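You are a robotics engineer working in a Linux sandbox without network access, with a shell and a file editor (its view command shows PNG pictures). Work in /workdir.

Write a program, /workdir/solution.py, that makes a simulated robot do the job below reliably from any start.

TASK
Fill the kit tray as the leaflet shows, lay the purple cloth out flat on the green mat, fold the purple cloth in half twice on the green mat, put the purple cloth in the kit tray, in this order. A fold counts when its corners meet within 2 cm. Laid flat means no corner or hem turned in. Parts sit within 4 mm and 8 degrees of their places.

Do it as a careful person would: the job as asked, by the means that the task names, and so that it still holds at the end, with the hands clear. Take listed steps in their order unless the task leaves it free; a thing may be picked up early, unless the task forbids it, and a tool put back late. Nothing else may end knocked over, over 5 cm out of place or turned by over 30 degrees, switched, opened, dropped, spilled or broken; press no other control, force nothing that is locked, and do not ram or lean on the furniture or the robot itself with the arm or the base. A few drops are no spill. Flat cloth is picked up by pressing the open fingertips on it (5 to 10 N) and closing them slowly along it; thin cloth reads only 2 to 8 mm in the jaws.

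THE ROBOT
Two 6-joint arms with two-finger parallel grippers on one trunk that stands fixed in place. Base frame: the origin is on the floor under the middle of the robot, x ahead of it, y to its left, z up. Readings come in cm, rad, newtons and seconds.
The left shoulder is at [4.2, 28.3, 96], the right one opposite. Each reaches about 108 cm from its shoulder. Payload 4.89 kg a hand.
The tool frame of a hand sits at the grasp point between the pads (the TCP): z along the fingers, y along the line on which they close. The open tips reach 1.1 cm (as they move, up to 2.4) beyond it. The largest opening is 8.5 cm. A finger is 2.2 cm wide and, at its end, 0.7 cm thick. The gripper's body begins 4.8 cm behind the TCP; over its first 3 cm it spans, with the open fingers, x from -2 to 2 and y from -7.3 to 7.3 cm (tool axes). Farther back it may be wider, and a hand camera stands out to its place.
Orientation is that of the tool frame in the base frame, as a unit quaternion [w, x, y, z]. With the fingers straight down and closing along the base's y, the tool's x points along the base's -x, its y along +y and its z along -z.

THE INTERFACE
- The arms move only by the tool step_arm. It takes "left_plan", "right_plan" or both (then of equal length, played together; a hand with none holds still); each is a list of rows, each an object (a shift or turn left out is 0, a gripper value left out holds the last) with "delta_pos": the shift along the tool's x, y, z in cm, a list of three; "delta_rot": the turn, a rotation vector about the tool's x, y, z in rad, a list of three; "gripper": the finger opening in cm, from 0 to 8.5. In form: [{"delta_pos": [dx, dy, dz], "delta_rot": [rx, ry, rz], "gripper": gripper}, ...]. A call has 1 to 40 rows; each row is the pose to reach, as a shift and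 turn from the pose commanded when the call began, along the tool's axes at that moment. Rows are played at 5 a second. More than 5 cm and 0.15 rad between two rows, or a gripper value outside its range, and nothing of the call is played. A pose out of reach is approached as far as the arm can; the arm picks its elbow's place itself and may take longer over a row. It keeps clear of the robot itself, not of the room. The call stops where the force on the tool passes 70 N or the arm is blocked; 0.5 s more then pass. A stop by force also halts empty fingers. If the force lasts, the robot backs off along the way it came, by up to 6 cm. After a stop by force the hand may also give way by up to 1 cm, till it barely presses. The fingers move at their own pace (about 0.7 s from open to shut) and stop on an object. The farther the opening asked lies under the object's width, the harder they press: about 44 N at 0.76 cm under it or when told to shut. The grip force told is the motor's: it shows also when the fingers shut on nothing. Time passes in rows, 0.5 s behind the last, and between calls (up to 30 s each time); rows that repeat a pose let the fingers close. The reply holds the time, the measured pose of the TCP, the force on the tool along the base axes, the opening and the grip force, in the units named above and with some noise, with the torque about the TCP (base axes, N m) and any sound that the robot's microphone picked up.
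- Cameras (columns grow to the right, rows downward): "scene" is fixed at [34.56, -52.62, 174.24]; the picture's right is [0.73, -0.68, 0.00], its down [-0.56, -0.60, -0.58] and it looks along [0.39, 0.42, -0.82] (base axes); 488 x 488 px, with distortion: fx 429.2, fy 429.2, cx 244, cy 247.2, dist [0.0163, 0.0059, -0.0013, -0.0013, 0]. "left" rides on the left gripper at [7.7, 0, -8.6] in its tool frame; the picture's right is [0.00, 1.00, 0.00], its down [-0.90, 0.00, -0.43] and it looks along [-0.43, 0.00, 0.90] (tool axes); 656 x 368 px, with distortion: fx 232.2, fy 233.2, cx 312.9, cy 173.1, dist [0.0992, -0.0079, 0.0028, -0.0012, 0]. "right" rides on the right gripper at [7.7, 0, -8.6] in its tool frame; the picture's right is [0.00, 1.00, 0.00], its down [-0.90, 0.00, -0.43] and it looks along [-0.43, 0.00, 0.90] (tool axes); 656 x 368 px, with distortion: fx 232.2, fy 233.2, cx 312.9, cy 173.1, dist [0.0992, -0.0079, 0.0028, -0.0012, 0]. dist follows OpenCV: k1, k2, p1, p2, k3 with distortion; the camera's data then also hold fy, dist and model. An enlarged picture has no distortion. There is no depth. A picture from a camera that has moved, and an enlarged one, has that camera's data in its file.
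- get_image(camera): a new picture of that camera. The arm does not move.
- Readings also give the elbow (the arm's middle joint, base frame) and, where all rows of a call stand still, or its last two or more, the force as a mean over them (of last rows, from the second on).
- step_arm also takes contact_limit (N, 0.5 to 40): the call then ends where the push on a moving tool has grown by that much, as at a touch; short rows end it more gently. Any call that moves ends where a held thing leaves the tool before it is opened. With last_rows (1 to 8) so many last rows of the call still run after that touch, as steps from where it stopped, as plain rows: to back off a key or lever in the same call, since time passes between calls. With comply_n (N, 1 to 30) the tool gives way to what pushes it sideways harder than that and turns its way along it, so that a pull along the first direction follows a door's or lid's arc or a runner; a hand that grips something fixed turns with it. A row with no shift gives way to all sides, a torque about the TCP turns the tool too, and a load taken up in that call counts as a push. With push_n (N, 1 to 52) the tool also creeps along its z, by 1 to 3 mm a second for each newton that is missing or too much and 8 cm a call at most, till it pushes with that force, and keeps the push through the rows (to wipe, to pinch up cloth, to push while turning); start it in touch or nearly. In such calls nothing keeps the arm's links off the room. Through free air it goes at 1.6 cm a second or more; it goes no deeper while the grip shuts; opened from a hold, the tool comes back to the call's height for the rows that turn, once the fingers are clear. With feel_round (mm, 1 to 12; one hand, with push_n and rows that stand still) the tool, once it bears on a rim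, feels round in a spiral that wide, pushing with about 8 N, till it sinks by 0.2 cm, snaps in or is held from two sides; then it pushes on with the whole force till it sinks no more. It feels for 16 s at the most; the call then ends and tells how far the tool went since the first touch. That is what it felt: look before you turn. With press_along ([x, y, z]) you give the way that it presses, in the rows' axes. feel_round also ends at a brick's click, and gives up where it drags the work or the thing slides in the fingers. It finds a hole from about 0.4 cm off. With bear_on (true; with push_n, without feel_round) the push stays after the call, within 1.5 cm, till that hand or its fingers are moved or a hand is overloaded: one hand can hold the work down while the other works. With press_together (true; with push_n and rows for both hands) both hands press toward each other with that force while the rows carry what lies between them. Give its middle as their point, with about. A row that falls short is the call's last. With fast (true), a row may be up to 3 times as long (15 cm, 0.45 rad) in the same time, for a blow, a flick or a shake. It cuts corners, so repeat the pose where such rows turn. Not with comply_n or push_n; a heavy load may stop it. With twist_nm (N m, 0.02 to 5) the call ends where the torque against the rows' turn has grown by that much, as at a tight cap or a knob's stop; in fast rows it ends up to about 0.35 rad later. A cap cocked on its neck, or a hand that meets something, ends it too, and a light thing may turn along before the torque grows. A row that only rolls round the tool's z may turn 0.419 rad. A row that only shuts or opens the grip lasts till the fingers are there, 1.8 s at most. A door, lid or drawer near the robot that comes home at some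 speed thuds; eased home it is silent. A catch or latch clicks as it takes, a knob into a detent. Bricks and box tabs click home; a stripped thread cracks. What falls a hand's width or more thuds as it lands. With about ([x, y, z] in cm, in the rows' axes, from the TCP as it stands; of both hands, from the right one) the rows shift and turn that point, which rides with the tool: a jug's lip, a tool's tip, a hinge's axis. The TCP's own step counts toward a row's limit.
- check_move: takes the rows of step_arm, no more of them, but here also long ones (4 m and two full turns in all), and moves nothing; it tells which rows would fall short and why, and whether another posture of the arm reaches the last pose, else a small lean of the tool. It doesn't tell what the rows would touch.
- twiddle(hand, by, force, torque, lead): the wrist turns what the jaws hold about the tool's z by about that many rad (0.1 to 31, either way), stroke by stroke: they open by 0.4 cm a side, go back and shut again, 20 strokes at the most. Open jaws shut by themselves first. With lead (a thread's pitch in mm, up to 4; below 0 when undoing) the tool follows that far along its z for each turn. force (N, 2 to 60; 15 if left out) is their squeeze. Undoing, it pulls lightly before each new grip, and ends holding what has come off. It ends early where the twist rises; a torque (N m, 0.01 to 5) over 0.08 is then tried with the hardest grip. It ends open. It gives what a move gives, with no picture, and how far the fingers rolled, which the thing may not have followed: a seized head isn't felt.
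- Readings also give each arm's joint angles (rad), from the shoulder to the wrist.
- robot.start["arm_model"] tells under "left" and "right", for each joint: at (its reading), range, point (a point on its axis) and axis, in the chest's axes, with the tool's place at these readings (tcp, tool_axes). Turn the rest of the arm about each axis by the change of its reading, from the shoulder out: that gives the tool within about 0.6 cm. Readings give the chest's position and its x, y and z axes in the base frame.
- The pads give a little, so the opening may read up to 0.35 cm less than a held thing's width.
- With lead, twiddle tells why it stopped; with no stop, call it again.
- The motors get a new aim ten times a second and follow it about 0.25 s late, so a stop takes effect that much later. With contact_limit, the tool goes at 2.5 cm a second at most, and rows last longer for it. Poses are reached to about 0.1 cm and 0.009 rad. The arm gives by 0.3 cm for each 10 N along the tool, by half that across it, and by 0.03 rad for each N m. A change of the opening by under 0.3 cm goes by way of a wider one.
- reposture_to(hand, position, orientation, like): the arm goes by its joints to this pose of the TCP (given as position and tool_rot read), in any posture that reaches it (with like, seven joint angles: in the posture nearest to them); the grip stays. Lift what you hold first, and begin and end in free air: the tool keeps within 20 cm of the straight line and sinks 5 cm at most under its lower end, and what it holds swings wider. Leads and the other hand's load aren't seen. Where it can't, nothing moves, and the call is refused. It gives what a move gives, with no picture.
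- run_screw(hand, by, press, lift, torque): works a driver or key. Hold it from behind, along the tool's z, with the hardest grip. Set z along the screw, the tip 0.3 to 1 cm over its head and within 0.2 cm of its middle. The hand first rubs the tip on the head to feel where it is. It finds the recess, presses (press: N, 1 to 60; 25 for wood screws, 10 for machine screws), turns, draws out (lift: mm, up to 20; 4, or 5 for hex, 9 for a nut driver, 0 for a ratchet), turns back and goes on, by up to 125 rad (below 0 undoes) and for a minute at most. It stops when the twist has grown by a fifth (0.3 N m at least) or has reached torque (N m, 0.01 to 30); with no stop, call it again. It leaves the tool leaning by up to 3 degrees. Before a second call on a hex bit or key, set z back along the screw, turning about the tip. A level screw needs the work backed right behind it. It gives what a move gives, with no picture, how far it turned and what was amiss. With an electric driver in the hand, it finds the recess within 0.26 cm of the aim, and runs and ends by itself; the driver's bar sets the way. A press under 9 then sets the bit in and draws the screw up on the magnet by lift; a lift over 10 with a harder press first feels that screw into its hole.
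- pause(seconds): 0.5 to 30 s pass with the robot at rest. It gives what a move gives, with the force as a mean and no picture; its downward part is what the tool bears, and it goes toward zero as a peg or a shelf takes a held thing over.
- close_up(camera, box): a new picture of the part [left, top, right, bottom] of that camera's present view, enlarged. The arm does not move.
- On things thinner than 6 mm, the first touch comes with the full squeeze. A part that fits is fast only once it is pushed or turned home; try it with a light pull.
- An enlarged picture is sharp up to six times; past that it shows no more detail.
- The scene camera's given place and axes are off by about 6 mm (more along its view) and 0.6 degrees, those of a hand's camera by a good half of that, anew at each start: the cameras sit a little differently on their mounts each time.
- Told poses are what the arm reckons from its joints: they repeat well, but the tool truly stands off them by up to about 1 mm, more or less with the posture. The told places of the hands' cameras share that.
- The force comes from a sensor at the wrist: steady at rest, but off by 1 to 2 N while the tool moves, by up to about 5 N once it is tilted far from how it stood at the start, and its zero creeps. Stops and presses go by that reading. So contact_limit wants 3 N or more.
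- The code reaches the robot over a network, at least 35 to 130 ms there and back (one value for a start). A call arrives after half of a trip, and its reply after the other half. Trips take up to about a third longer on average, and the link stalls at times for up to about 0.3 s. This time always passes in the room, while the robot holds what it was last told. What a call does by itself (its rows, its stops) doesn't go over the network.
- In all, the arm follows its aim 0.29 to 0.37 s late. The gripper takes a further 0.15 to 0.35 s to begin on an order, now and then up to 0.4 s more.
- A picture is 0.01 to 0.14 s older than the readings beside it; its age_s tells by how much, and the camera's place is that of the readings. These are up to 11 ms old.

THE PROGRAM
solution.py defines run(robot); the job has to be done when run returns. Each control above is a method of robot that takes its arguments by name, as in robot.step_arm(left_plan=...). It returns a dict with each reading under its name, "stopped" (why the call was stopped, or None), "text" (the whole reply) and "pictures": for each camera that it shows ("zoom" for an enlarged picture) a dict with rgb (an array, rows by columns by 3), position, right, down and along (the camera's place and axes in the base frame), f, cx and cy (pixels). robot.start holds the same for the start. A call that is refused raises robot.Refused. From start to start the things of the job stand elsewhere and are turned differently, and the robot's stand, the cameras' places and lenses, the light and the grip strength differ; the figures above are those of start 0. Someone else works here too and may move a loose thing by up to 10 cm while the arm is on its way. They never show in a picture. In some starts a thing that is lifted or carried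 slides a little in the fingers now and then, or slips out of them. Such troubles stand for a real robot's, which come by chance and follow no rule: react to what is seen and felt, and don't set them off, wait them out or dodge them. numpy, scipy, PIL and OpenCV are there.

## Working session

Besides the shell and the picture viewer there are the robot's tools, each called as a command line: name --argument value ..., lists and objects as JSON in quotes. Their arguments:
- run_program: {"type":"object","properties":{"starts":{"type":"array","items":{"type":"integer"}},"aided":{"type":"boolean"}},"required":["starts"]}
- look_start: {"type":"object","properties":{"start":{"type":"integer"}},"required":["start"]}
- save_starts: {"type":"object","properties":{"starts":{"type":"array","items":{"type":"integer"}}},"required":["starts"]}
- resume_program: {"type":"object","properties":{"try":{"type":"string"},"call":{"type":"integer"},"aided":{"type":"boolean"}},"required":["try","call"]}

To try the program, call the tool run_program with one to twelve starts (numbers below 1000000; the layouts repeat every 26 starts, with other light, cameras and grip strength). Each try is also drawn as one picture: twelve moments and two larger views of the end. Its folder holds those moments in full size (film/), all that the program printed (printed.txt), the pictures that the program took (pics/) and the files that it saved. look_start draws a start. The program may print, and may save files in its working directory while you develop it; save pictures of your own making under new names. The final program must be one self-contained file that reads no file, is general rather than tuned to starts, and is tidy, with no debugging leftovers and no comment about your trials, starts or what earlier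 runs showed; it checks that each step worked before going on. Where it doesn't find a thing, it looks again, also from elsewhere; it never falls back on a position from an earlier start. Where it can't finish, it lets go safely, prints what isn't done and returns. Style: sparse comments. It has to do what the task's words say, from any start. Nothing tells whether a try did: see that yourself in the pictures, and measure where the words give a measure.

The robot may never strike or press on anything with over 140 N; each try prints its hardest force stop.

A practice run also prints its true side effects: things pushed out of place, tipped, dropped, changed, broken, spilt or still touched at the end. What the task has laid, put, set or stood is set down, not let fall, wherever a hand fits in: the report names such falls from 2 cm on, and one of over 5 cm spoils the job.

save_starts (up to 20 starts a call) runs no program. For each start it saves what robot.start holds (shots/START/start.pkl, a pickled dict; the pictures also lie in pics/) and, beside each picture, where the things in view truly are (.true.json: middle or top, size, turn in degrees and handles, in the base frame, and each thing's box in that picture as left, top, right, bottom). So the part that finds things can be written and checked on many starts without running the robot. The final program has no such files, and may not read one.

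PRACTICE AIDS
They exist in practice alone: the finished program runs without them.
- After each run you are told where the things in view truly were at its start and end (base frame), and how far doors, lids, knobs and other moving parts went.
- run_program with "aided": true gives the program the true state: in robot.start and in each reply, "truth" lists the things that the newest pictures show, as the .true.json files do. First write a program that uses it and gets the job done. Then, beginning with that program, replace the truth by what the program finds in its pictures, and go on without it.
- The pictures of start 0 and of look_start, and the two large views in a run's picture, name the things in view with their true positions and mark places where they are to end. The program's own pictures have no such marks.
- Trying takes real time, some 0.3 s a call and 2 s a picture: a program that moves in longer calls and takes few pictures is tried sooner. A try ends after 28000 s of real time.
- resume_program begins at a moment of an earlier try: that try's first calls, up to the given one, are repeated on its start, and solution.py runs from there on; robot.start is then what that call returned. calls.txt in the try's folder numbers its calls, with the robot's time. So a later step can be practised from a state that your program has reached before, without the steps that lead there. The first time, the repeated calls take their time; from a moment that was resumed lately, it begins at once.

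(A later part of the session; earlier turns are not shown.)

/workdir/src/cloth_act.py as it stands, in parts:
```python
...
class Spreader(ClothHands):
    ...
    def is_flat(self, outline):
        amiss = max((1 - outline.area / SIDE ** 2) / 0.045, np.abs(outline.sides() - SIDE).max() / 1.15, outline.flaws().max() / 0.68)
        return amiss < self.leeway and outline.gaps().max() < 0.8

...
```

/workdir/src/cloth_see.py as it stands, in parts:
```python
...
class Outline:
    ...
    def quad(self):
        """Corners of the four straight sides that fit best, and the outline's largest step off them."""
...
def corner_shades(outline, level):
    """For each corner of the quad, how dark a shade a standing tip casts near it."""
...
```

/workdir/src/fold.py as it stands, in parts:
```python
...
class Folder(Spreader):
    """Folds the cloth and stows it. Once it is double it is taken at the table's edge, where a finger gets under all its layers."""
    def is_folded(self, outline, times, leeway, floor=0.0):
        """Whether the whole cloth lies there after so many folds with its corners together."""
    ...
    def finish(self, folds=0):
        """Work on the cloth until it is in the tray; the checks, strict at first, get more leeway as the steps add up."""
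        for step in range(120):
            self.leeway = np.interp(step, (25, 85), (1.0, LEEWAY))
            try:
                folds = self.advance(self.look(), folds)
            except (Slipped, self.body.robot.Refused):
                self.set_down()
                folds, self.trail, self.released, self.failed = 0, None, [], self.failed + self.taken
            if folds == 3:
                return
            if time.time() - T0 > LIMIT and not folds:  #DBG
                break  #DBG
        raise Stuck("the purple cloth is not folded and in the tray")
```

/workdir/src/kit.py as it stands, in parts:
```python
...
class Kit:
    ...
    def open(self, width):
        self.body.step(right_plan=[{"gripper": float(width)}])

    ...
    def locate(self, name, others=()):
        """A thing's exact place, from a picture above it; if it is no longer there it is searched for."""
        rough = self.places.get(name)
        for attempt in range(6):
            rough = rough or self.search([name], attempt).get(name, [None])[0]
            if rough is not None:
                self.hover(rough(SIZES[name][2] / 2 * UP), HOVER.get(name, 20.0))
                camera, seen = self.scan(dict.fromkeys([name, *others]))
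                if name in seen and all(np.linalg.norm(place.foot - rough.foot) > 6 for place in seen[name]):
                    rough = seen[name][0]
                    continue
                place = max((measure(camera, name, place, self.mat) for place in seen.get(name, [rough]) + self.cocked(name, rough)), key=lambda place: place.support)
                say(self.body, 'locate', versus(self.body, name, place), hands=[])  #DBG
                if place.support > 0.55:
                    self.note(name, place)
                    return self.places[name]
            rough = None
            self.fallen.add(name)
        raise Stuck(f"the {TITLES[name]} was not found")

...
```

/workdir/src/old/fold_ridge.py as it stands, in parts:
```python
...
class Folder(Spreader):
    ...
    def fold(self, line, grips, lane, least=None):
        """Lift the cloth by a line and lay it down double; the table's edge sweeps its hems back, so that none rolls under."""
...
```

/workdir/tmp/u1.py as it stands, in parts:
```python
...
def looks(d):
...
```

```bash
cd /workdir; cut -c1-230 runs/066_start90/log.txt; grep -v "scan" runs/067_start111/log.txt | cut -c1-200 | tail -42
```

```text
resumed 062_start90 523.1
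[    5|  525] look [[68.9, -2.2, 74.9], [96.5, -2.1, 76.4], [100.3, 25.1, 74.3], [71.4, 26.9, 74.3]] 0.97 76.4 area 855 off 0.74 sides [29.52, 29.21, 29.14, 29.24] flaws [0.4, 1.14, 0.48, 0.29] 
   shades [0.04 0.43 0.02 0.14] gaps [0.4  1.45 0.56 0.25]
[   20|  537] wiped  | r p[97.6, -2.8, 77.1] F[0.1, 1.2, 5.0] o0.0 g17.2
[   44|  553] wiped  | l p[72.1, 25.9, 76.8] F[-0.8, 0.9, 5.8] o0.0 g18.1
[   52|  559] look [[69.0, -2.2, 74.9], [97.7, -3.2, 76.0], [100.3, 25.1, 74.3], [71.2, 26.9, 74.3]] 0.98 76.0 area 858 off 0.6 sides [29.55, 29.46, 29.12, 29.23] flaws [0.4, 0.59, 0.58, 0.22] 
[   93|  583] pinched [[-94.0, 0.0], [86.0, 0.0]]  | l p[85.5, 23.9, 78.4] F[0.0, 1.3, 0.8] o0.27 g9.8 | r p[83.8, -1.0, 78.5] F[0.9, 0.1, 0.2] o0.23 g21.8
[  100|  587] carry | STOP row 4 (right hand): touch | l p[85.6, 24.4, 94.8] F[-0.8, -1.2, 0.9] o0.27 g9.4 | r p[83.6, -1.4, 94.8] F[0.7, 1.8, 0.0] o0.23 g21.4
[  100|  587] hanging 0.94 [[82.6, -3.1, 79.2], [85.8, -2.4, 79.7], [86.0, 26.2, 79.5], [85.7, 26.1, 79.2]] | STOP row 4 (right hand): touch | l p[85.6, 24.4, 94.8] F[-0.8, -1.2, 0.9] o0.27 g9.4 | r p[83.6, -1.4, 94.8] F[0.7, 1.8,
[  118|  593] laid double  | l p[83.3, 24.2, 77.9] F[-0.2, 0.5, 1.2] o0.27 g10.2 | r p[83.3, -1.3, 77.8] F[0.1, 0.2, 0.1] o0.23 g21.7
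[  130|  604] look [[70.4, -3.2, 75.4], [70.6, -3.5, 74.3], [70.6, 26.2, 74.7], [70.3, 26.0, 74.7]] 0.5 75.5 area 442 off 0.25 sides [29.94, 14.68, 30.0, 14.86] flaws [0.46, 0.25, 0.16, 0.26] 
   folded 1 0.25 [-0.08 -0.03  0.34  0.41] 0.07
folded 1 True
[  183|  179] close look red at [74.21, -33.77, 73.97] yaw 0.0 tilt 0.0 support 0.92 | err [0.11, 0.03, 0.02] true tilt 0 
[  185|  181] gripped  | r p[74.2, -33.8, 79.6] F[0.2, 0.2, -0.5] o2.35 g42.8
[  196|  188] held red at [72.66, -9.02, 81.57] yaw 32.3 tilt 0.5 support 1.00 | err [0.09, 0.05, -0.08] true tilt 1 moved [ 0.03 -0.09 -0.  ] [0. 0. 0.] 
[  196|  188] hole block at [73.81, -16.64, 74.5] yaw 98.9 tilt 0.5 support 0.35 | err [0.01, 0.04, -0.0] true tilt 1 yaw err -0.1 [ 0.02 -0.02  0.  ] 
[  202|  193] lowered -0.19 | STOP row 12 (right hand): touch | r p[72.5, -9.0, 81.7] F[0.3, 0.5, 0.5] o2.35 g43.0
[  206|  195] confirm True red at [72.61, -8.93, 76.27] yaw 98.9 tilt 0.5 | err [0.01, 0.13, 0.12] true tilt 1 
[  212|  199] locate blue at [78.62, -29.72, 75.47] yaw 87.8 tilt 90.0 support 0.55 | err [0.18, -0.03, -0.03] true tilt 90 
[  218|  204] locate blue at [78.53, -29.7, 75.47] yaw 87.4 tilt 90.0 support 0.74 | err [0.09, 0.02, -0.03] true tilt 90 
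[  220|  206] locate yellow at [68.59, -37.43, 73.97] yaw 0.0 tilt 0.0 support 0.89 | err [-0.01, -0.03, -0.03] true tilt 0 
[  220|  206] grip [4. 0.] -1.0 4.4 
[  224|  208] close look yellow at [68.59, -37.41, 73.97] yaw 0.0 tilt 0.0 support 0.94 | err [-0.01, -0.01, -0.03] true tilt 0 
[  229|  213] close look yellow at [68.64, -37.41, 73.97] yaw 0.0 tilt 0.0 support 0.97 | err [0.04, -0.01, -0.03] true tilt 0 
[  231|  215] gripped  | r p[68.7, -37.4, 79.6] F[-0.1, 0.3, 0.0] o2.49 g42.4
[  244|  223] held yellow at [73.42, -13.73, 81.61] yaw 94.6 tilt 0.4 support 1.00 | err [0.02, 0.05, 0.01] true tilt 1 moved [ 0.   -0.09 -0.  ] [0. 0. 0.] 
[  244|  223] hole block at [73.79, -16.67, 74.5] yaw 98.8 tilt 0.5 support 0.42 | err [-0.01, 0.01, -0.0] true tilt 1 yaw err -0.2 [-0.02 -0.03  0.  ] 
[  250|  228] lowered -0.13 | STOP row 12 (right hand): touch | r p[73.2, -13.7, 81.7] F[0.1, 0.3, 0.9] o2.49 g42.1
[  253|  231] confirm True yellow at [73.34, -13.72, 76.22] yaw 98.8 tilt 0.5 | err [0.03, 0.05, 0.12] true tilt 1 
[  258|  235] locate blue at [78.66, -29.76, 75.47] yaw 87.0 tilt 90.0 support 0.56 | err [0.22, -0.01, -0.03] true tilt 90 
[  271|  248] rolled  | r p[75.3, -31.6, 79.3] F[-0.9, 0.5, 4.6] o0.0 g24.8
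[  278|  253] locate blue at [78.57, -30.87, 75.47] yaw 85.9 tilt 90.0 support 0.61 | err [0.13, -0.02, -0.03] true tilt 90 
[  292|  266] rolled  | r p[75.4, -32.6, 79.3] F[0.6, 0.3, 3.1] o0.0 g32.5
[  299|  272] locate blue at [78.49, -33.54, 75.47] yaw 87.2 tilt 90.0 support 0.61 | err [0.14, 0.0, -0.03] true tilt 90 
[  300|  272] grip [ -3. -26.] -0.71 5.0 
[  304|  275] close look blue at [78.35, -33.54, 75.47] yaw 86.3 tilt 90.0 support 0.95 | err [0.01, 0.08, -0.03] true tilt 90 
[  310|  281] close look blue at [78.32, -33.54, 75.47] yaw 86.6 tilt 90.0 support 0.93 | err [-0.02, 0.05, -0.03] true tilt 90 
[  312|  283] gripped  | r p[75.4, -33.3, 76.9] F[1.0, 0.1, -0.5] o3.0 g42.8
[  327|  294] set down [ 82.02 -37.61  75.46] | STOP row 8 (right hand): touch | r p[82.9, -34.8, 76.9] F[0.1, 0.5, 1.4] o3.0 g42.6
[  336|  303] locate blue at [81.68, -37.44, 75.47] yaw -18.7 tilt 90.0 support 0.88 | err [0.13, -0.04, -0.03] true tilt 90 
[  336|  303] grip [ 71. -43.] -0.62 5.0 
[  342|  308] close look blue at [81.72, -37.31, 75.47] yaw -18.1 tilt 90.0 support 0.98 | err [0.12, 0.11, -0.03] true tilt 90 
[  348|  314] close look blue at [81.71, -37.31, 75.47] yaw -17.5 tilt 90.0 support 0.64 | err [0.06, 0.11, -0.03] true tilt 90 
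[  350|  316] gripped  | r p[83.0, -33.3, 76.7] F[0.4, 0.6, -0.5] o3.0 g42.7
[  365|  328] set down [ 82.02 -37.57  74.14] | STOP row 8 (right hand): touch | r p[80.8, -37.6, 78.3] F[-0.8, 0.6, 0.8] o3.0 g42.9
[  371|  334] locate blue at [82.05, -37.59, 73.97] yaw 0.0 tilt 0.0 support 0.75 | err [0.05, 0.01, 0.02] true tilt 0 
[  371|  334] grip [3. 0.] -1.0 5.0 
[  375|  336] close look blue at [82.11, -37.54, 73.97] yaw 0.0 tilt 0.0 support 0.90 | err [0.11, 0.06, 0.02] true tilt 0 
[  380|  341] close look blue at [82.11, -37.56, 73.97] yaw 0.0 tilt 0.0 support 0.87 | err [0.11, 0.04, 0.02] true tilt 0 
[  382|  343] gripped  | r p[82.2, -37.5, 79.6] F[-0.1, 0.3, 0.0] o3.0 g42.8
[  393|  350] held blue at [75.0, -24.21, 81.45] yaw 95.3 tilt 0.9 support 0.95 | err [0.01, 0.11, 0.0] true tilt 1 moved [ 0.02 -0.09 -0.  ] [0. 0. 0.] 
[  393|  350] hole block at [73.81, -16.65, 74.5] yaw 98.7 tilt 0.5 support 0.31 | err [0.01, 0.03, -0.0] true tilt 1 yaw err -0.3 [0.01 0.02 0.  ] 
[  399|  355] lowered -0.14 | STOP row 12 (right hand): touch | r p[74.9, -24.2, 81.6] F[0.2, 0.7, 0.6] o3.0 g42.9
[  403|  358] confirm True blue at [74.96, -24.17, 76.13] yaw 98.7 tilt 0.5 | err [0.06, 0.08, 0.08] true tilt 1 
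```

```bash
cd /workdir && python3 - <<'EOF'
def sub(path,old,new,count=1):
    s=open(path).read(); assert s.count(old)>=1,(path,old); open(path,'w').write(s.replace(old,new,count))
sub('src/kit.py','if place.support > 0.55:','if place.support > (0.55 if place.upright else 0.47):')
sub('src/fold.py','np.interp(step, (25, 85)','np.interp(step, (30, 100)')
EOF
python3 tmp/release.py && cat > tmp/u10.py <<'EOF'
import sys; sys.path.insert(0,'/workdir/tmp')
from u1 import *
F=S.Folder.__new__(S.Folder); F.leeway=1.0
for s in sys.argv[2:]:
    out=[]
    for k in looks('runs/%s_start%s'%(sys.argv[1],s)):
        F.level=k.level; o=k.o
        fl=F.is_flat(o)
        if o.area>0.9*S.SIDE**2 and o.quad()[1]<3: out.append('%d%s%s'%(o.area,'F' if fl else '','w'*int((S.corner_shades(o,k.level+0.1)>0.14).sum())))
        elif fl: out.append('FLAT?')
        elif k.hand=='right': out.append('T' if F.is_folded(o,2,S.LEEWAY,S.FLOOR) else 't-')
        elif o.quad()[1]<1.5 and F.is_folded(o,1,1.0): out.append('1')
        elif o.quad()[1]<1.5 and F.is_folded(o,2,1.0): out.append('2')
    print(s,' '.join(out))
EOF
python3 tmp/u10.py 064 103 104 105 106 107 108 109 110 112 113 114
```

```text
unused: ['__call__'] 2046 lines
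103 869F 1 1 2 2 T T
104 873F 862F 1 1 1 2 2 T T
105 861 861F 1 1 2 T T
106 841 853F 1 1 2 2 T T
107 807 859 862 870 853F 1 1 2 2 T T
108 810 866F 1 1 1 2 2 T T
109 852F 1 1 2 2 T T
110 827w 844w 859 788w 855 844w 850w 851 835w 860w 812w 810 846 835 811 852 853 845 847 821 852 1 1 1 T T
112 861F 860F 1 1 2 2 T T
113 794w 848 856 796 846 858 846 798 850 863 846 854 1 1 2 T T
114 867 810 870F 1 1 2 2 T T
```

```bash
cd /workdir && wc -l solution.py && head -30 solution.py && python3 -c "import ast;ast.parse(open('solution.py').read());print('ok')" && grep -n "truth\|open(\|pickle\|imwrite" solution.py | head
```

```text
2046 solution.py
"""Fills the kit tray, spreads the purple cloth on the green mat, folds it twice and puts it in the tray."""
from copy import copy
from types import SimpleNamespace

import numpy as np
import cv2
from scipy.ndimage import gaussian_filter1d, minimum_filter1d
from scipy.optimize import least_squares
from scipy.spatial.transform import Rotation

HANDS = ("left", "right")
TIP = 2.35
UP = np.array([0.0, 0.0, 1.0])
REST = {"left": np.array([56.0, 42.0, 104.0]), "right": np.array([56.0, -38.0, 104.0])}
OUTWARD = {"left": 1.0, "right": -1.0}
ARM_RADIUS = 4.5
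HAND_SHAPE = np.array([[0, y, z, radius] for y, z, radius in ((1.8, 1.2, 1.3), (2.5, -1.5, 1.5), (3.5, -4.5, 2.2), (3.0, -7.5, 2.5)) for y in (y, -y)]
                      + [[0, 0, -11, 4.0], [7.9, 0, -9.5, 2.2], [5.5, 0, -13, 1.5], [-4.5, 0, -15, 2.3]])


def unit(v):
    v = np.asarray(v, float)
    return v / max(np.linalg.norm(v), 1e-9)


def turn(vector):
    return cv2.Rodrigues(np.asarray(vector, float))[0]


def turn_vector(matrix):
ok
731:    def open(self, width):
951:        self.open(0)
953:            self.open(grip.width)
998:        self.open(SIZES[name][1] + 1.4)
1180:                self.open(0)
1185:                self.open(2.6)
```

run_program --starts '[115,116,117,118,119,120,121,122,123,124,125,126]'

```text
start 115: the program ran to its end; ended at 145 s after 83 calls; force stops 0; side effects: none; picture: runs/068_start115/film.png
truly, at the start (base frame, cm): kit tray middle [82.8, -16.5, 75.9], turned -127.0 degrees; foam block middle [88.7, -40.3, 76.1], turned 12.0 degrees; blue spray bottle middle [79.5, -60.9, 78.8], turned -175.0 degrees; green refill bottle middle [91.4, -60.0, 78.1], turned 158.0 degrees; yellow swab tube middle [85.7, -54.0, 77.6], turned 23.0 degrees; red lens brush middle [65.1, -39.0, 77.9], turned -134.0 degrees; purple cloth middle [77.8, 31.9, 75.9], its own corners [[68.8, 36.8, 74.4], [76.3, 31.0, 74.1], [75.3, 25.2, 76.4], [84.7, 42.7, 74.1]], 27% lying open; green mat top [81.5, 6.5, 74.2], turned -90.0 degrees; kit tray top [80.4, -14.7, 74.5], turned -127.0 degrees
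truly, at the end (base frame, cm): kit tray middle [77.7, -16.5, 75.9], turned -127.0 degrees; foam block middle [88.4, -28.5, 79.0], turned -92.0 degrees; blue spray bottle middle [79.5, -60.9, 78.8], turned -175.0 degrees; green refill bottle middle [91.4, -60.0, 78.1], turned 158.0 degrees; yellow swab tube middle [85.7, -54.0, 77.6], turned 23.0 degrees; red lens brush middle [65.1, -39.0, 77.9], turned -134.0 degrees; purple cloth middle [77.8, 31.9, 75.9], its own corners [[68.8, 36.8, 74.4], [76.3, 31.0, 74.1], [75.3, 25.2, 76.4], [84.7, 42.7, 74.1]], 27% lying open; green mat top [81.5, 6.5, 74.2], turned -90.0 degrees; kit tray top [75.2, -14.7, 74.5], turned -127.0 degrees
Stopped: the foam block was not found.
Not done: fill the kit tray; lay the cloth flat, fold it twice and put it in the tray; put the tray back and look it over.

start 116: the program ran to its end; ended at 789 s after 428 calls; force stops 0; side effects: none; picture: runs/068_start116/film.png
truly, at the start (base frame, cm): kit tray middle [91.4, -17.1, 75.8], turned 76.0 degrees; foam block middle [69.8, -36.9, 76.1], turned 95.0 degrees; blue spray bottle middle [78.1, -42.4, 78.8], turned -17.0 degrees; green refill bottle middle [87.5, -39.6, 78.1], turned -91.0 degrees; yellow swab tube middle [98.0, -40.0, 77.6], turned -172.0 degrees; red lens brush middle [85.5, -49.3, 77.9], turned -161.0 degrees; purple cloth middle [83.5, 44.7, 76.0], its own corners [[74.2, 46.0, 74.2], [80.3, 42.5, 74.4], [81.2, 38.2, 74.1], [85.3, 56.0, 74.1]], 26% lying open; green mat top [86.5, 11.5, 74.2], turned -90.0 degrees; kit tray top [94.3, -17.8, 74.4], turned 76.0 degrees
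truly, at the end (base frame, cm): kit tray middle [84.8, -35.5, 75.7], turned 78.0 degrees; foam block middle [74.1, -33.2, 76.5], turned 78.0 degrees; blue spray bottle middle [72.6, -40.7, 80.8], turned 62.0 degrees; green refill bottle middle [73.7, -35.3, 80.1], turned -18.0 degrees; yellow swab tube middle [74.7, -30.3, 79.6], turned -94.0 degrees; red lens brush middle [75.7, -25.7, 79.9], turned -78.0 degrees; purple cloth middle [88.4, -35.9, 74.9], its own corners [[82.2, -28.9, 74.9], [82.5, -28.0, 74.7], [82.3, -27.7, 74.9], [82.9, -27.6, 74.9]], 26% lying open; green mat top [86.5, 11.5, 74.2], turned -90.0 degrees; kit tray top [87.7, -36.1, 74.3], turned 78.0 degrees
Stopped: no wall of the tray can be taken.
Not done: put the tray back and look it over.

start 117: the program ran to its end; ended at 1715 s after 869 calls; force stops 0; side effects: none; picture: runs/068_start117/film.png
truly, at the start (base frame, cm): kit tray middle [87.0, -13.3, 75.9], turned 0.0 degrees; foam block middle [79.3, -53.4, 76.1], turned -108.0 degrees; blue spray bottle middle [67.1, -36.4, 78.8], turned -63.0 degrees; green refill bottle middle [66.3, -46.9, 78.1], turned 156.0 degrees; yellow swab tube middle [79.3, -36.0, 77.6], turned 73.0 degrees; red lens brush middle [85.7, -37.6, 77.9], turned -118.0 degrees; purple cloth middle [85.3, 35.1, 76.2], its own corners [[77.1, 39.4, 74.6], [83.7, 33.2, 74.3], [80.7, 29.8, 74.1], [89.1, 44.2, 74.1]], 22% lying open; green mat top [81.5, 6.5, 74.2], turned -90.0 degrees; kit tray top [86.9, -16.3, 74.5], turned 0.0 degrees
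truly, at the end (base frame, cm): kit tray middle [86.9, -13.4, 75.9], turned -1.0 degrees; foam block middle [87.1, -2.5, 76.7], turned -1.0 degrees; blue spray bottle middle [79.4, -2.3, 81.0], turned -69.0 degrees; green refill bottle middle [84.8, -2.4, 80.3], turned 159.0 degrees; yellow swab tube middle [90.0, -2.5, 79.8], turned 68.0 degrees; red lens brush middle [94.9, -2.7, 80.1], turned -122.0 degrees; purple cloth middle [86.5, -15.7, 75.0], its own corners [[79.4, -22.8, 76.0], [79.6, -22.7, 75.6], [79.8, -22.8, 75.4], [80.3, -22.3, 74.7]], 27% lying open; green mat top [81.5, 6.5, 74.2], turned -90.0 degrees; kit tray top [86.9, -16.4, 74.5], turned -1.0 degrees
Done.

start 118: the program ran to its end; ended at 1084 s after 616 calls; force stops 0; side effects: none; picture: runs/068_start118/film.png
truly, at the start (base frame, cm): kit tray middle [78.1, -26.5, 75.8], turned -177.0 degrees; foam block middle [93.5, -48.6, 76.1], turned 177.0 degrees; blue spray bottle middle [74.2, -52.8, 78.8], turned 91.0 degrees; green refill bottle middle [82.1, -58.8, 78.1], turned 39.0 degrees; yellow swab tube middle [73.6, -58.1, 77.6], turned -42.0 degrees; red lens brush middle [104.2, -61.5, 77.9], turned 98.0 degrees; purple cloth middle [78.4, 27.0, 75.8], its own corners [[70.6, 33.7, 75.1], [75.5, 26.4, 74.1], [78.8, 13.8, 74.7], [88.0, 36.7, 74.3]], 36% lying open; green mat top [81.5, -3.5, 74.2], turned -90.0 degrees; kit tray top [77.9, -23.5, 74.5], turned -177.0 degrees
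truly, at the end (base frame, cm): kit tray middle [78.0, -26.5, 75.9], turned -177.0 degrees; foam block middle [78.5, -37.4, 76.5], turned -177.0 degrees; blue spray bottle middle [86.1, -37.0, 80.9], turned 52.0 degrees; green refill bottle middle [80.7, -37.4, 80.2], turned 55.0 degrees; yellow swab tube middle [75.5, -37.6, 79.6], turned -25.0 degrees; red lens brush middle [70.7, -37.9, 80.0], turned 114.0 degrees; purple cloth middle [77.9, -22.7, 75.0], its own corners [[70.8, -29.7, 75.8], [72.7, -30.5, 74.8], [70.9, -29.8, 74.6], [70.8, -29.7, 74.8]], 26% lying open; green mat top [81.5, -3.5, 74.2], turned -90.0 degrees; kit tray top [77.9, -23.4, 74.5], turned -177.0 degrees
Done.

start 119: the program ran to its end; ended at 3827 s after 2095 calls; force stops 0; side effects: none; picture: runs/068_start119/film.png
truly, at the start (base frame, cm): kit tray middle [85.4, -10.5, 75.9], turned 139.0 degrees; foam block middle [76.7, -54.0, 76.1], turned 10.0 degrees; blue spray bottle middle [73.7, -44.2, 78.8], turned 12.0 degrees; green refill bottle middle [68.8, -34.2, 78.1], turned 68.0 degrees; yellow swab tube middle [90.9, -39.3, 77.6], turned -157.0 degrees; red lens brush middle [97.9, -51.9, 77.9], turned 10.0 degrees; purple cloth middle [78.4, 35.9, 76.2], its own corners [[72.9, 43.3, 74.1], [75.1, 36.5, 74.1], [73.7, 35.6, 78.9], [84.8, 45.6, 74.1]], 26% lying open; green mat top [81.5, 11.5, 74.2], turned -90.0 degrees; kit tray top [87.3, -8.3, 74.5], turned 139.0 degrees
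truly, at the end (base frame, cm): kit tray middle [81.5, -39.7, 75.7], turned 139.0 degrees; foam block middle [74.5, -47.8, 76.5], turned 139.0 degrees; blue spray bottle middle [80.3, -52.8, 80.8], turned -28.0 degrees; green refill bottle middle [76.2, -49.2, 80.1], turned 16.0 degrees; yellow swab tube middle [72.2, -45.8, 79.6], turned 162.0 degrees; red lens brush middle [68.5, -42.7, 79.9], turned -29.0 degrees; purple cloth middle [81.0, 12.9, 74.4], its own corners [[94.9, -2.1, 74.9], [94.1, 25.2, 74.3], [66.9, 28.2, 74.8], [66.8, -0.2, 74.8]], 95% lying open; green mat top [81.5, 11.5, 74.2], turned -90.0 degrees; kit tray top [83.5, -37.4, 74.3], turned 139.0 degrees
Stopped: the purple cloth is not folded and in the tray.
Not done: lay the cloth flat, fold it twice and put it in the tray; put the tray back and look it over.

start 120: the program ran to its end; ended at 724 s after 384 calls; force stops 0; side effects: none; picture: runs/068_start120/film.png
truly, at the start (base frame, cm): kit tray middle [77.8, -11.9, 75.8], turned -173.0 degrees; foam block middle [97.5, -27.1, 76.1], turned -101.0 degrees; blue spray bottle middle [79.5, -44.0, 78.8], turned 18.0 degrees; green refill bottle middle [85.3, -53.9, 78.1], turned 29.0 degrees; yellow swab tube middle [88.0, -35.9, 77.6], turned -130.0 degrees; red lens brush middle [70.7, -44.5, 77.9], turned 89.0 degrees; purple cloth middle [84.4, 37.3, 75.9], its own corners [[78.1, 44.4, 74.9], [82.4, 36.8, 74.3], [79.3, 33.0, 75.5], [90.1, 45.9, 74.1]], 24% lying open; green mat top [81.5, 11.5, 74.2], turned -90.0 degrees; kit tray top [77.4, -8.9, 74.5], turned -173.0 degrees
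truly, at the end (base frame, cm): kit tray middle [77.8, -11.8, 75.9], turned -173.0 degrees; foam block middle [78.9, -22.7, 76.5], turned -174.0 degrees; blue spray bottle middle [86.5, -21.9, 80.9], turned 26.0 degrees; green refill bottle middle [81.1, -22.5, 80.2], turned 44.0 degrees; yellow swab tube middle [75.9, -23.0, 79.6], turned -128.0 degrees; red lens brush middle [71.2, -23.6, 80.0], turned 98.0 degrees; purple cloth middle [76.7, -8.2, 75.0], its own corners [[70.9, -16.2, 74.6], [70.7, -16.6, 74.7], [71.0, -16.3, 74.9], [71.8, -16.1, 74.6]], 26% lying open; green mat top [81.5, 11.5, 74.2], turned -90.0 degrees; kit tray top [77.5, -8.8, 74.5], turned -173.0 degrees
Done.

start 121: the program ran to its end; ended at 618 s after 344 calls; force stops 0; side effects: none; picture: runs/068_start121/film.png
truly, at the start (base frame, cm): kit tray middle [84.8, -20.5, 75.8], turned 75.0 degrees; foam block middle [78.4, -42.1, 76.1], turned -1.0 degrees; blue spray bottle middle [72.3, -48.7, 78.8], turned -160.0 degrees; green refill bottle middle [97.6, -41.0, 78.1], turned -128.0 degrees; yellow swab tube middle [79.0, -48.7, 77.6], turned 29.0 degrees; red lens brush middle [91.7, -46.5, 77.9], turned 93.0 degrees; purple cloth middle [79.1, 31.6, 76.2], its own corners [[73.7, 39.2, 74.7], [77.2, 31.7, 74.1], [73.3, 28.5, 74.4], [86.5, 38.4, 74.1]], 26% lying open; green mat top [81.5, 6.5, 74.2], turned -90.0 degrees; kit tray top [87.7, -21.3, 74.5], turned 75.0 degrees
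truly, at the end (base frame, cm): kit tray middle [84.8, -20.6, 75.8], turned 74.0 degrees; foam block middle [74.3, -17.9, 76.6], turned 75.0 degrees; blue spray bottle middle [72.3, -25.3, 80.9], turned -79.0 degrees; green refill bottle middle [73.6, -20.1, 80.2], turned -49.0 degrees; yellow swab tube middle [75.0, -15.0, 79.8], turned 109.0 degrees; red lens brush middle [76.4, -10.4, 80.2], turned 171.0 degrees; purple cloth middle [88.6, -21.8, 74.9], its own corners [[83.9, -12.9, 74.8], [83.8, -13.2, 75.0], [83.9, -13.0, 75.5], [83.6, -13.6, 74.7]], 26% lying open; green mat top [81.5, 6.5, 74.2], turned -90.0 degrees; kit tray top [87.7, -21.4, 74.5], turned 74.0 degrees
Done.

start 122: the program ran to its end; ended at 3832 s after 1938 calls; force stops 0; side effects: none; picture: runs/068_start122/film.png
truly, at the start (base frame, cm): kit tray middle [81.1, -12.2, 75.8], turned -115.0 degrees; foam block middle [78.7, -38.7, 76.1], turned 2.0 degrees; blue spray bottle middle [82.7, -46.5, 78.8], turned 166.0 degrees; green refill bottle middle [65.0, -37.5, 78.1], turned 78.0 degrees; yellow swab tube middle [98.9, -45.9, 77.6], turned 74.0 degrees; red lens brush middle [68.0, -51.1, 77.9], turned -179.0 degrees; purple cloth middle [79.8, 41.8, 76.1], its own corners [[73.4, 47.3, 75.0], [79.8, 42.2, 74.3], [74.2, 39.2, 75.8], [85.7, 51.2, 74.1]], 24% lying open; green mat top [81.5, 11.5, 74.2], turned -90.0 degrees; kit tray top [78.4, -10.9, 74.5], turned -115.0 degrees
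truly, at the end (base frame, cm): kit tray middle [81.2, -37.8, 75.7], turned -115.0 degrees; foam block middle [90.9, -42.3, 76.5], turned -115.0 degrees; blue spray bottle middle [94.1, -35.5, 80.8], turned -126.0 degrees; green refill bottle middle [91.9, -40.3, 80.1], turned 143.0 degrees; yellow swab tube middle [89.6, -45.1, 79.6], turned 141.0 degrees; red lens brush middle [87.7, -49.4, 79.9], turned -105.0 degrees; purple cloth middle [75.6, 11.9, 74.5], its own corners [[68.4, -1.9, 75.6], [87.5, -0.8, 74.3], [89.4, 26.8, 74.3], [65.1, 25.3, 75.8]], 87% lying open; green mat top [81.5, 11.5, 74.2], turned -90.0 degrees; kit tray top [78.4, -36.6, 74.3], turned -115.0 degrees
Stopped: the purple cloth is not folded and in the tray.
Not done: lay the cloth flat, fold it twice and put it in the tray; put the tray back and look it over.

start 123: the program ran to its end; ended at 821 s after 449 calls; force stops 0; side effects: none; picture: runs/068_start123/film.png
truly, at the start (base frame, cm): kit tray middle [83.8, -26.2, 75.8], turned 173.0 degrees; foam block middle [82.5, -46.0, 76.1], turned 2.0 degrees; blue spray bottle middle [83.3, -61.0, 78.8], turned -163.0 degrees; green refill bottle middle [71.5, -63.8, 78.1], turned -101.0 degrees; yellow swab tube middle [107.9, -46.4, 77.6], turned -122.0 degrees; red lens brush middle [90.2, -55.1, 77.9], turned -16.0 degrees; purple cloth middle [82.7, 23.5, 76.3], its own corners [[73.6, 25.2, 74.1], [80.8, 22.2, 74.1], [79.5, 18.0, 75.6], [83.7, 34.6, 74.1]], 21% lying open; green mat top [81.5, 1.5, 74.2], turned -90.0 degrees; kit tray top [84.1, -23.3, 74.5], turned 173.0 degrees
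truly, at the end (base frame, cm): kit tray middle [83.4, -26.4, 75.8], turned 174.0 degrees; foam block middle [82.2, -37.2, 76.5], turned 173.0 degrees; blue spray bottle middle [89.8, -38.1, 80.9], turned -155.0 degrees; green refill bottle middle [84.4, -37.5, 80.2], turned -88.0 degrees; yellow swab tube middle [79.3, -36.8, 79.6], turned -123.0 degrees; red lens brush middle [74.5, -36.3, 80.0], turned -15.0 degrees; purple cloth middle [83.8, -22.9, 75.0], its own corners [[76.5, -29.4, 74.7], [76.4, -29.6, 74.9], [76.2, -29.1, 75.5], [77.4, -29.3, 74.6]], 26% lying open; green mat top [81.5, 1.5, 74.2], turned -90.0 degrees; kit tray top [83.8, -23.5, 74.5], turned 174.0 degrees
Done.

start 124: the program ran to its end; ended at 2263 s after 1196 calls; force stops 0; side effects: none; picture: runs/068_start124/film.png
truly, at the start (base frame, cm): kit tray middle [88.7, -22.5, 75.8], turned -67.0 degrees; foam block middle [70.8, -50.8, 76.1], turned 91.0 degrees; blue spray bottle middle [84.9, -49.1, 78.8], turned -167.0 degrees; green refill bottle middle [93.3, -63.6, 78.1], turned 150.0 degrees; yellow swab tube middle [87.9, -54.7, 77.6], turned -119.0 degrees; red lens brush middle [90.1, -46.4, 77.9], turned 48.0 degrees; purple cloth middle [74.7, 29.2, 76.0], its own corners [[68.3, 36.2, 75.2], [72.4, 29.0, 74.1], [69.6, 25.8, 76.3], [83.1, 37.6, 74.1]], 26% lying open; green mat top [81.5, 1.5, 74.2], turned -90.0 degrees; kit tray top [86.0, -23.7, 74.5], turned -67.0 degrees
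truly, at the end (base frame, cm): kit tray middle [88.7, -22.5, 75.8], turned -67.0 degrees; foam block middle [98.6, -18.3, 76.7], turned -67.0 degrees; blue spray bottle middle [95.6, -11.3, 81.1], turned 140.0 degrees; green refill bottle middle [97.7, -16.2, 80.3], turned 96.0 degrees; yellow swab tube middle [99.7, -21.1, 79.8], turned -178.0 degrees; red lens brush middle [101.6, -25.5, 80.1], turned -17.0 degrees; purple cloth middle [86.6, -23.0, 75.0], its own corners [[77.5, -20.6, 74.6], [77.8, -19.5, 75.1], [77.3, -19.3, 75.3], [78.0, -19.1, 76.4]], 26% lying open; green mat top [81.5, 1.5, 74.2], turned -90.0 degrees; kit tray top [85.9, -23.6, 74.5], turned -67.0 degrees
Done.

start 125: the program ran to its end; ended at 989 s after 520 calls; force stops 0; side effects: none; picture: runs/068_start125/film.png
truly, at the start (base frame, cm): kit tray middle [81.1, -4.6, 75.9], turned 93.0 degrees; foam block middle [88.3, -26.5, 76.1], turned -15.0 degrees; blue spray bottle middle [65.6, -37.9, 78.8], turned 38.0 degrees; green refill bottle middle [93.7, -41.5, 78.1], turned 169.0 degrees; yellow swab tube middle [69.7, -48.7, 77.6], turned -112.0 degrees; red lens brush middle [88.5, -45.0, 77.9], turned -136.0 degrees; purple cloth middle [81.4, 46.7, 76.0], its own corners [[71.6, 50.9, 75.5], [77.4, 46.9, 74.1], [81.8, 34.8, 74.1], [88.6, 56.3, 74.1]], 29% lying open; green mat top [81.5, 16.5, 74.2], turned -90.0 degrees; kit tray top [84.1, -4.5, 74.5], turned 93.0 degrees
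truly, at the end (base frame, cm): kit tray middle [81.0, -4.6, 75.9], turned 94.0 degrees; foam block middle [70.2, -5.3, 76.6], turned 94.0 degrees; blue spray bottle middle [70.7, -13.0, 80.9], turned 128.0 degrees; green refill bottle middle [70.4, -7.6, 80.3], turned -98.0 degrees; yellow swab tube middle [70.0, -2.4, 79.8], turned -13.0 degrees; red lens brush middle [69.6, 2.5, 80.2], turned -31.0 degrees; purple cloth middle [84.9, -3.5, 75.0], its own corners [[77.2, 2.1, 74.8], [77.8, 3.1, 75.4], [77.0, 3.0, 75.5], [77.8, 3.0, 76.1]], 26% lying open; green mat top [81.5, 16.5, 74.2], turned -90.0 degrees; kit tray top [84.0, -4.4, 74.5], turned 94.0 degrees
Done.

start 126: the program ran to its end; ended at 1163 s after 576 calls; force stops 0; side effects: none; picture: runs/068_start126/film.png
truly, at the start (base frame, cm): kit tray middle [85.1, -15.5, 75.9], turned -107.0 degrees; foam block middle [92.5, -41.9, 76.1], turned -31.0 degrees; blue spray bottle middle [67.9, -34.8, 78.8], turned 30.0 degrees; green refill bottle middle [79.5, -58.3, 78.1], turned -20.0 degrees; yellow swab tube middle [77.2, -47.8, 77.6], turned -18.0 degrees; red lens brush middle [95.7, -57.2, 77.9], turned 110.0 degrees; purple cloth middle [79.4, 34.5, 76.4], its own corners [[73.4, 40.7, 74.7], [78.1, 34.2, 74.1], [72.5, 30.1, 74.1], [89.0, 41.3, 74.1]], 23% lying open; green mat top [81.5, 6.5, 74.2], turned -90.0 degrees; kit tray top [82.2, -14.6, 74.5], turned -107.0 degrees
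truly, at the end (base frame, cm): kit tray middle [85.1, -15.4, 75.9], turned -107.0 degrees; foam block middle [95.4, -18.7, 76.6], turned -107.0 degrees; blue spray bottle middle [97.6, -11.6, 81.0], turned 96.0 degrees; green refill bottle middle [96.0, -16.7, 80.3], turned 65.0 degrees; yellow swab tube middle [94.5, -21.6, 79.7], turned 60.0 degrees; red lens brush middle [93.1, -26.3, 80.0], turned -166.0 degrees; purple cloth middle [83.3, -13.7, 75.2], its own corners [[79.7, -4.6, 74.8], [78.3, -7.2, 74.7], [77.3, -5.0, 75.4], [78.9, -4.6, 74.8]], 27% lying open; green mat top [81.5, 6.5, 74.2], turned -90.0 degrees; kit tray top [82.3, -14.5, 74.5], turned -107.0 degrees
Not done: the purple cloth no longer lies folded in the tray.
```

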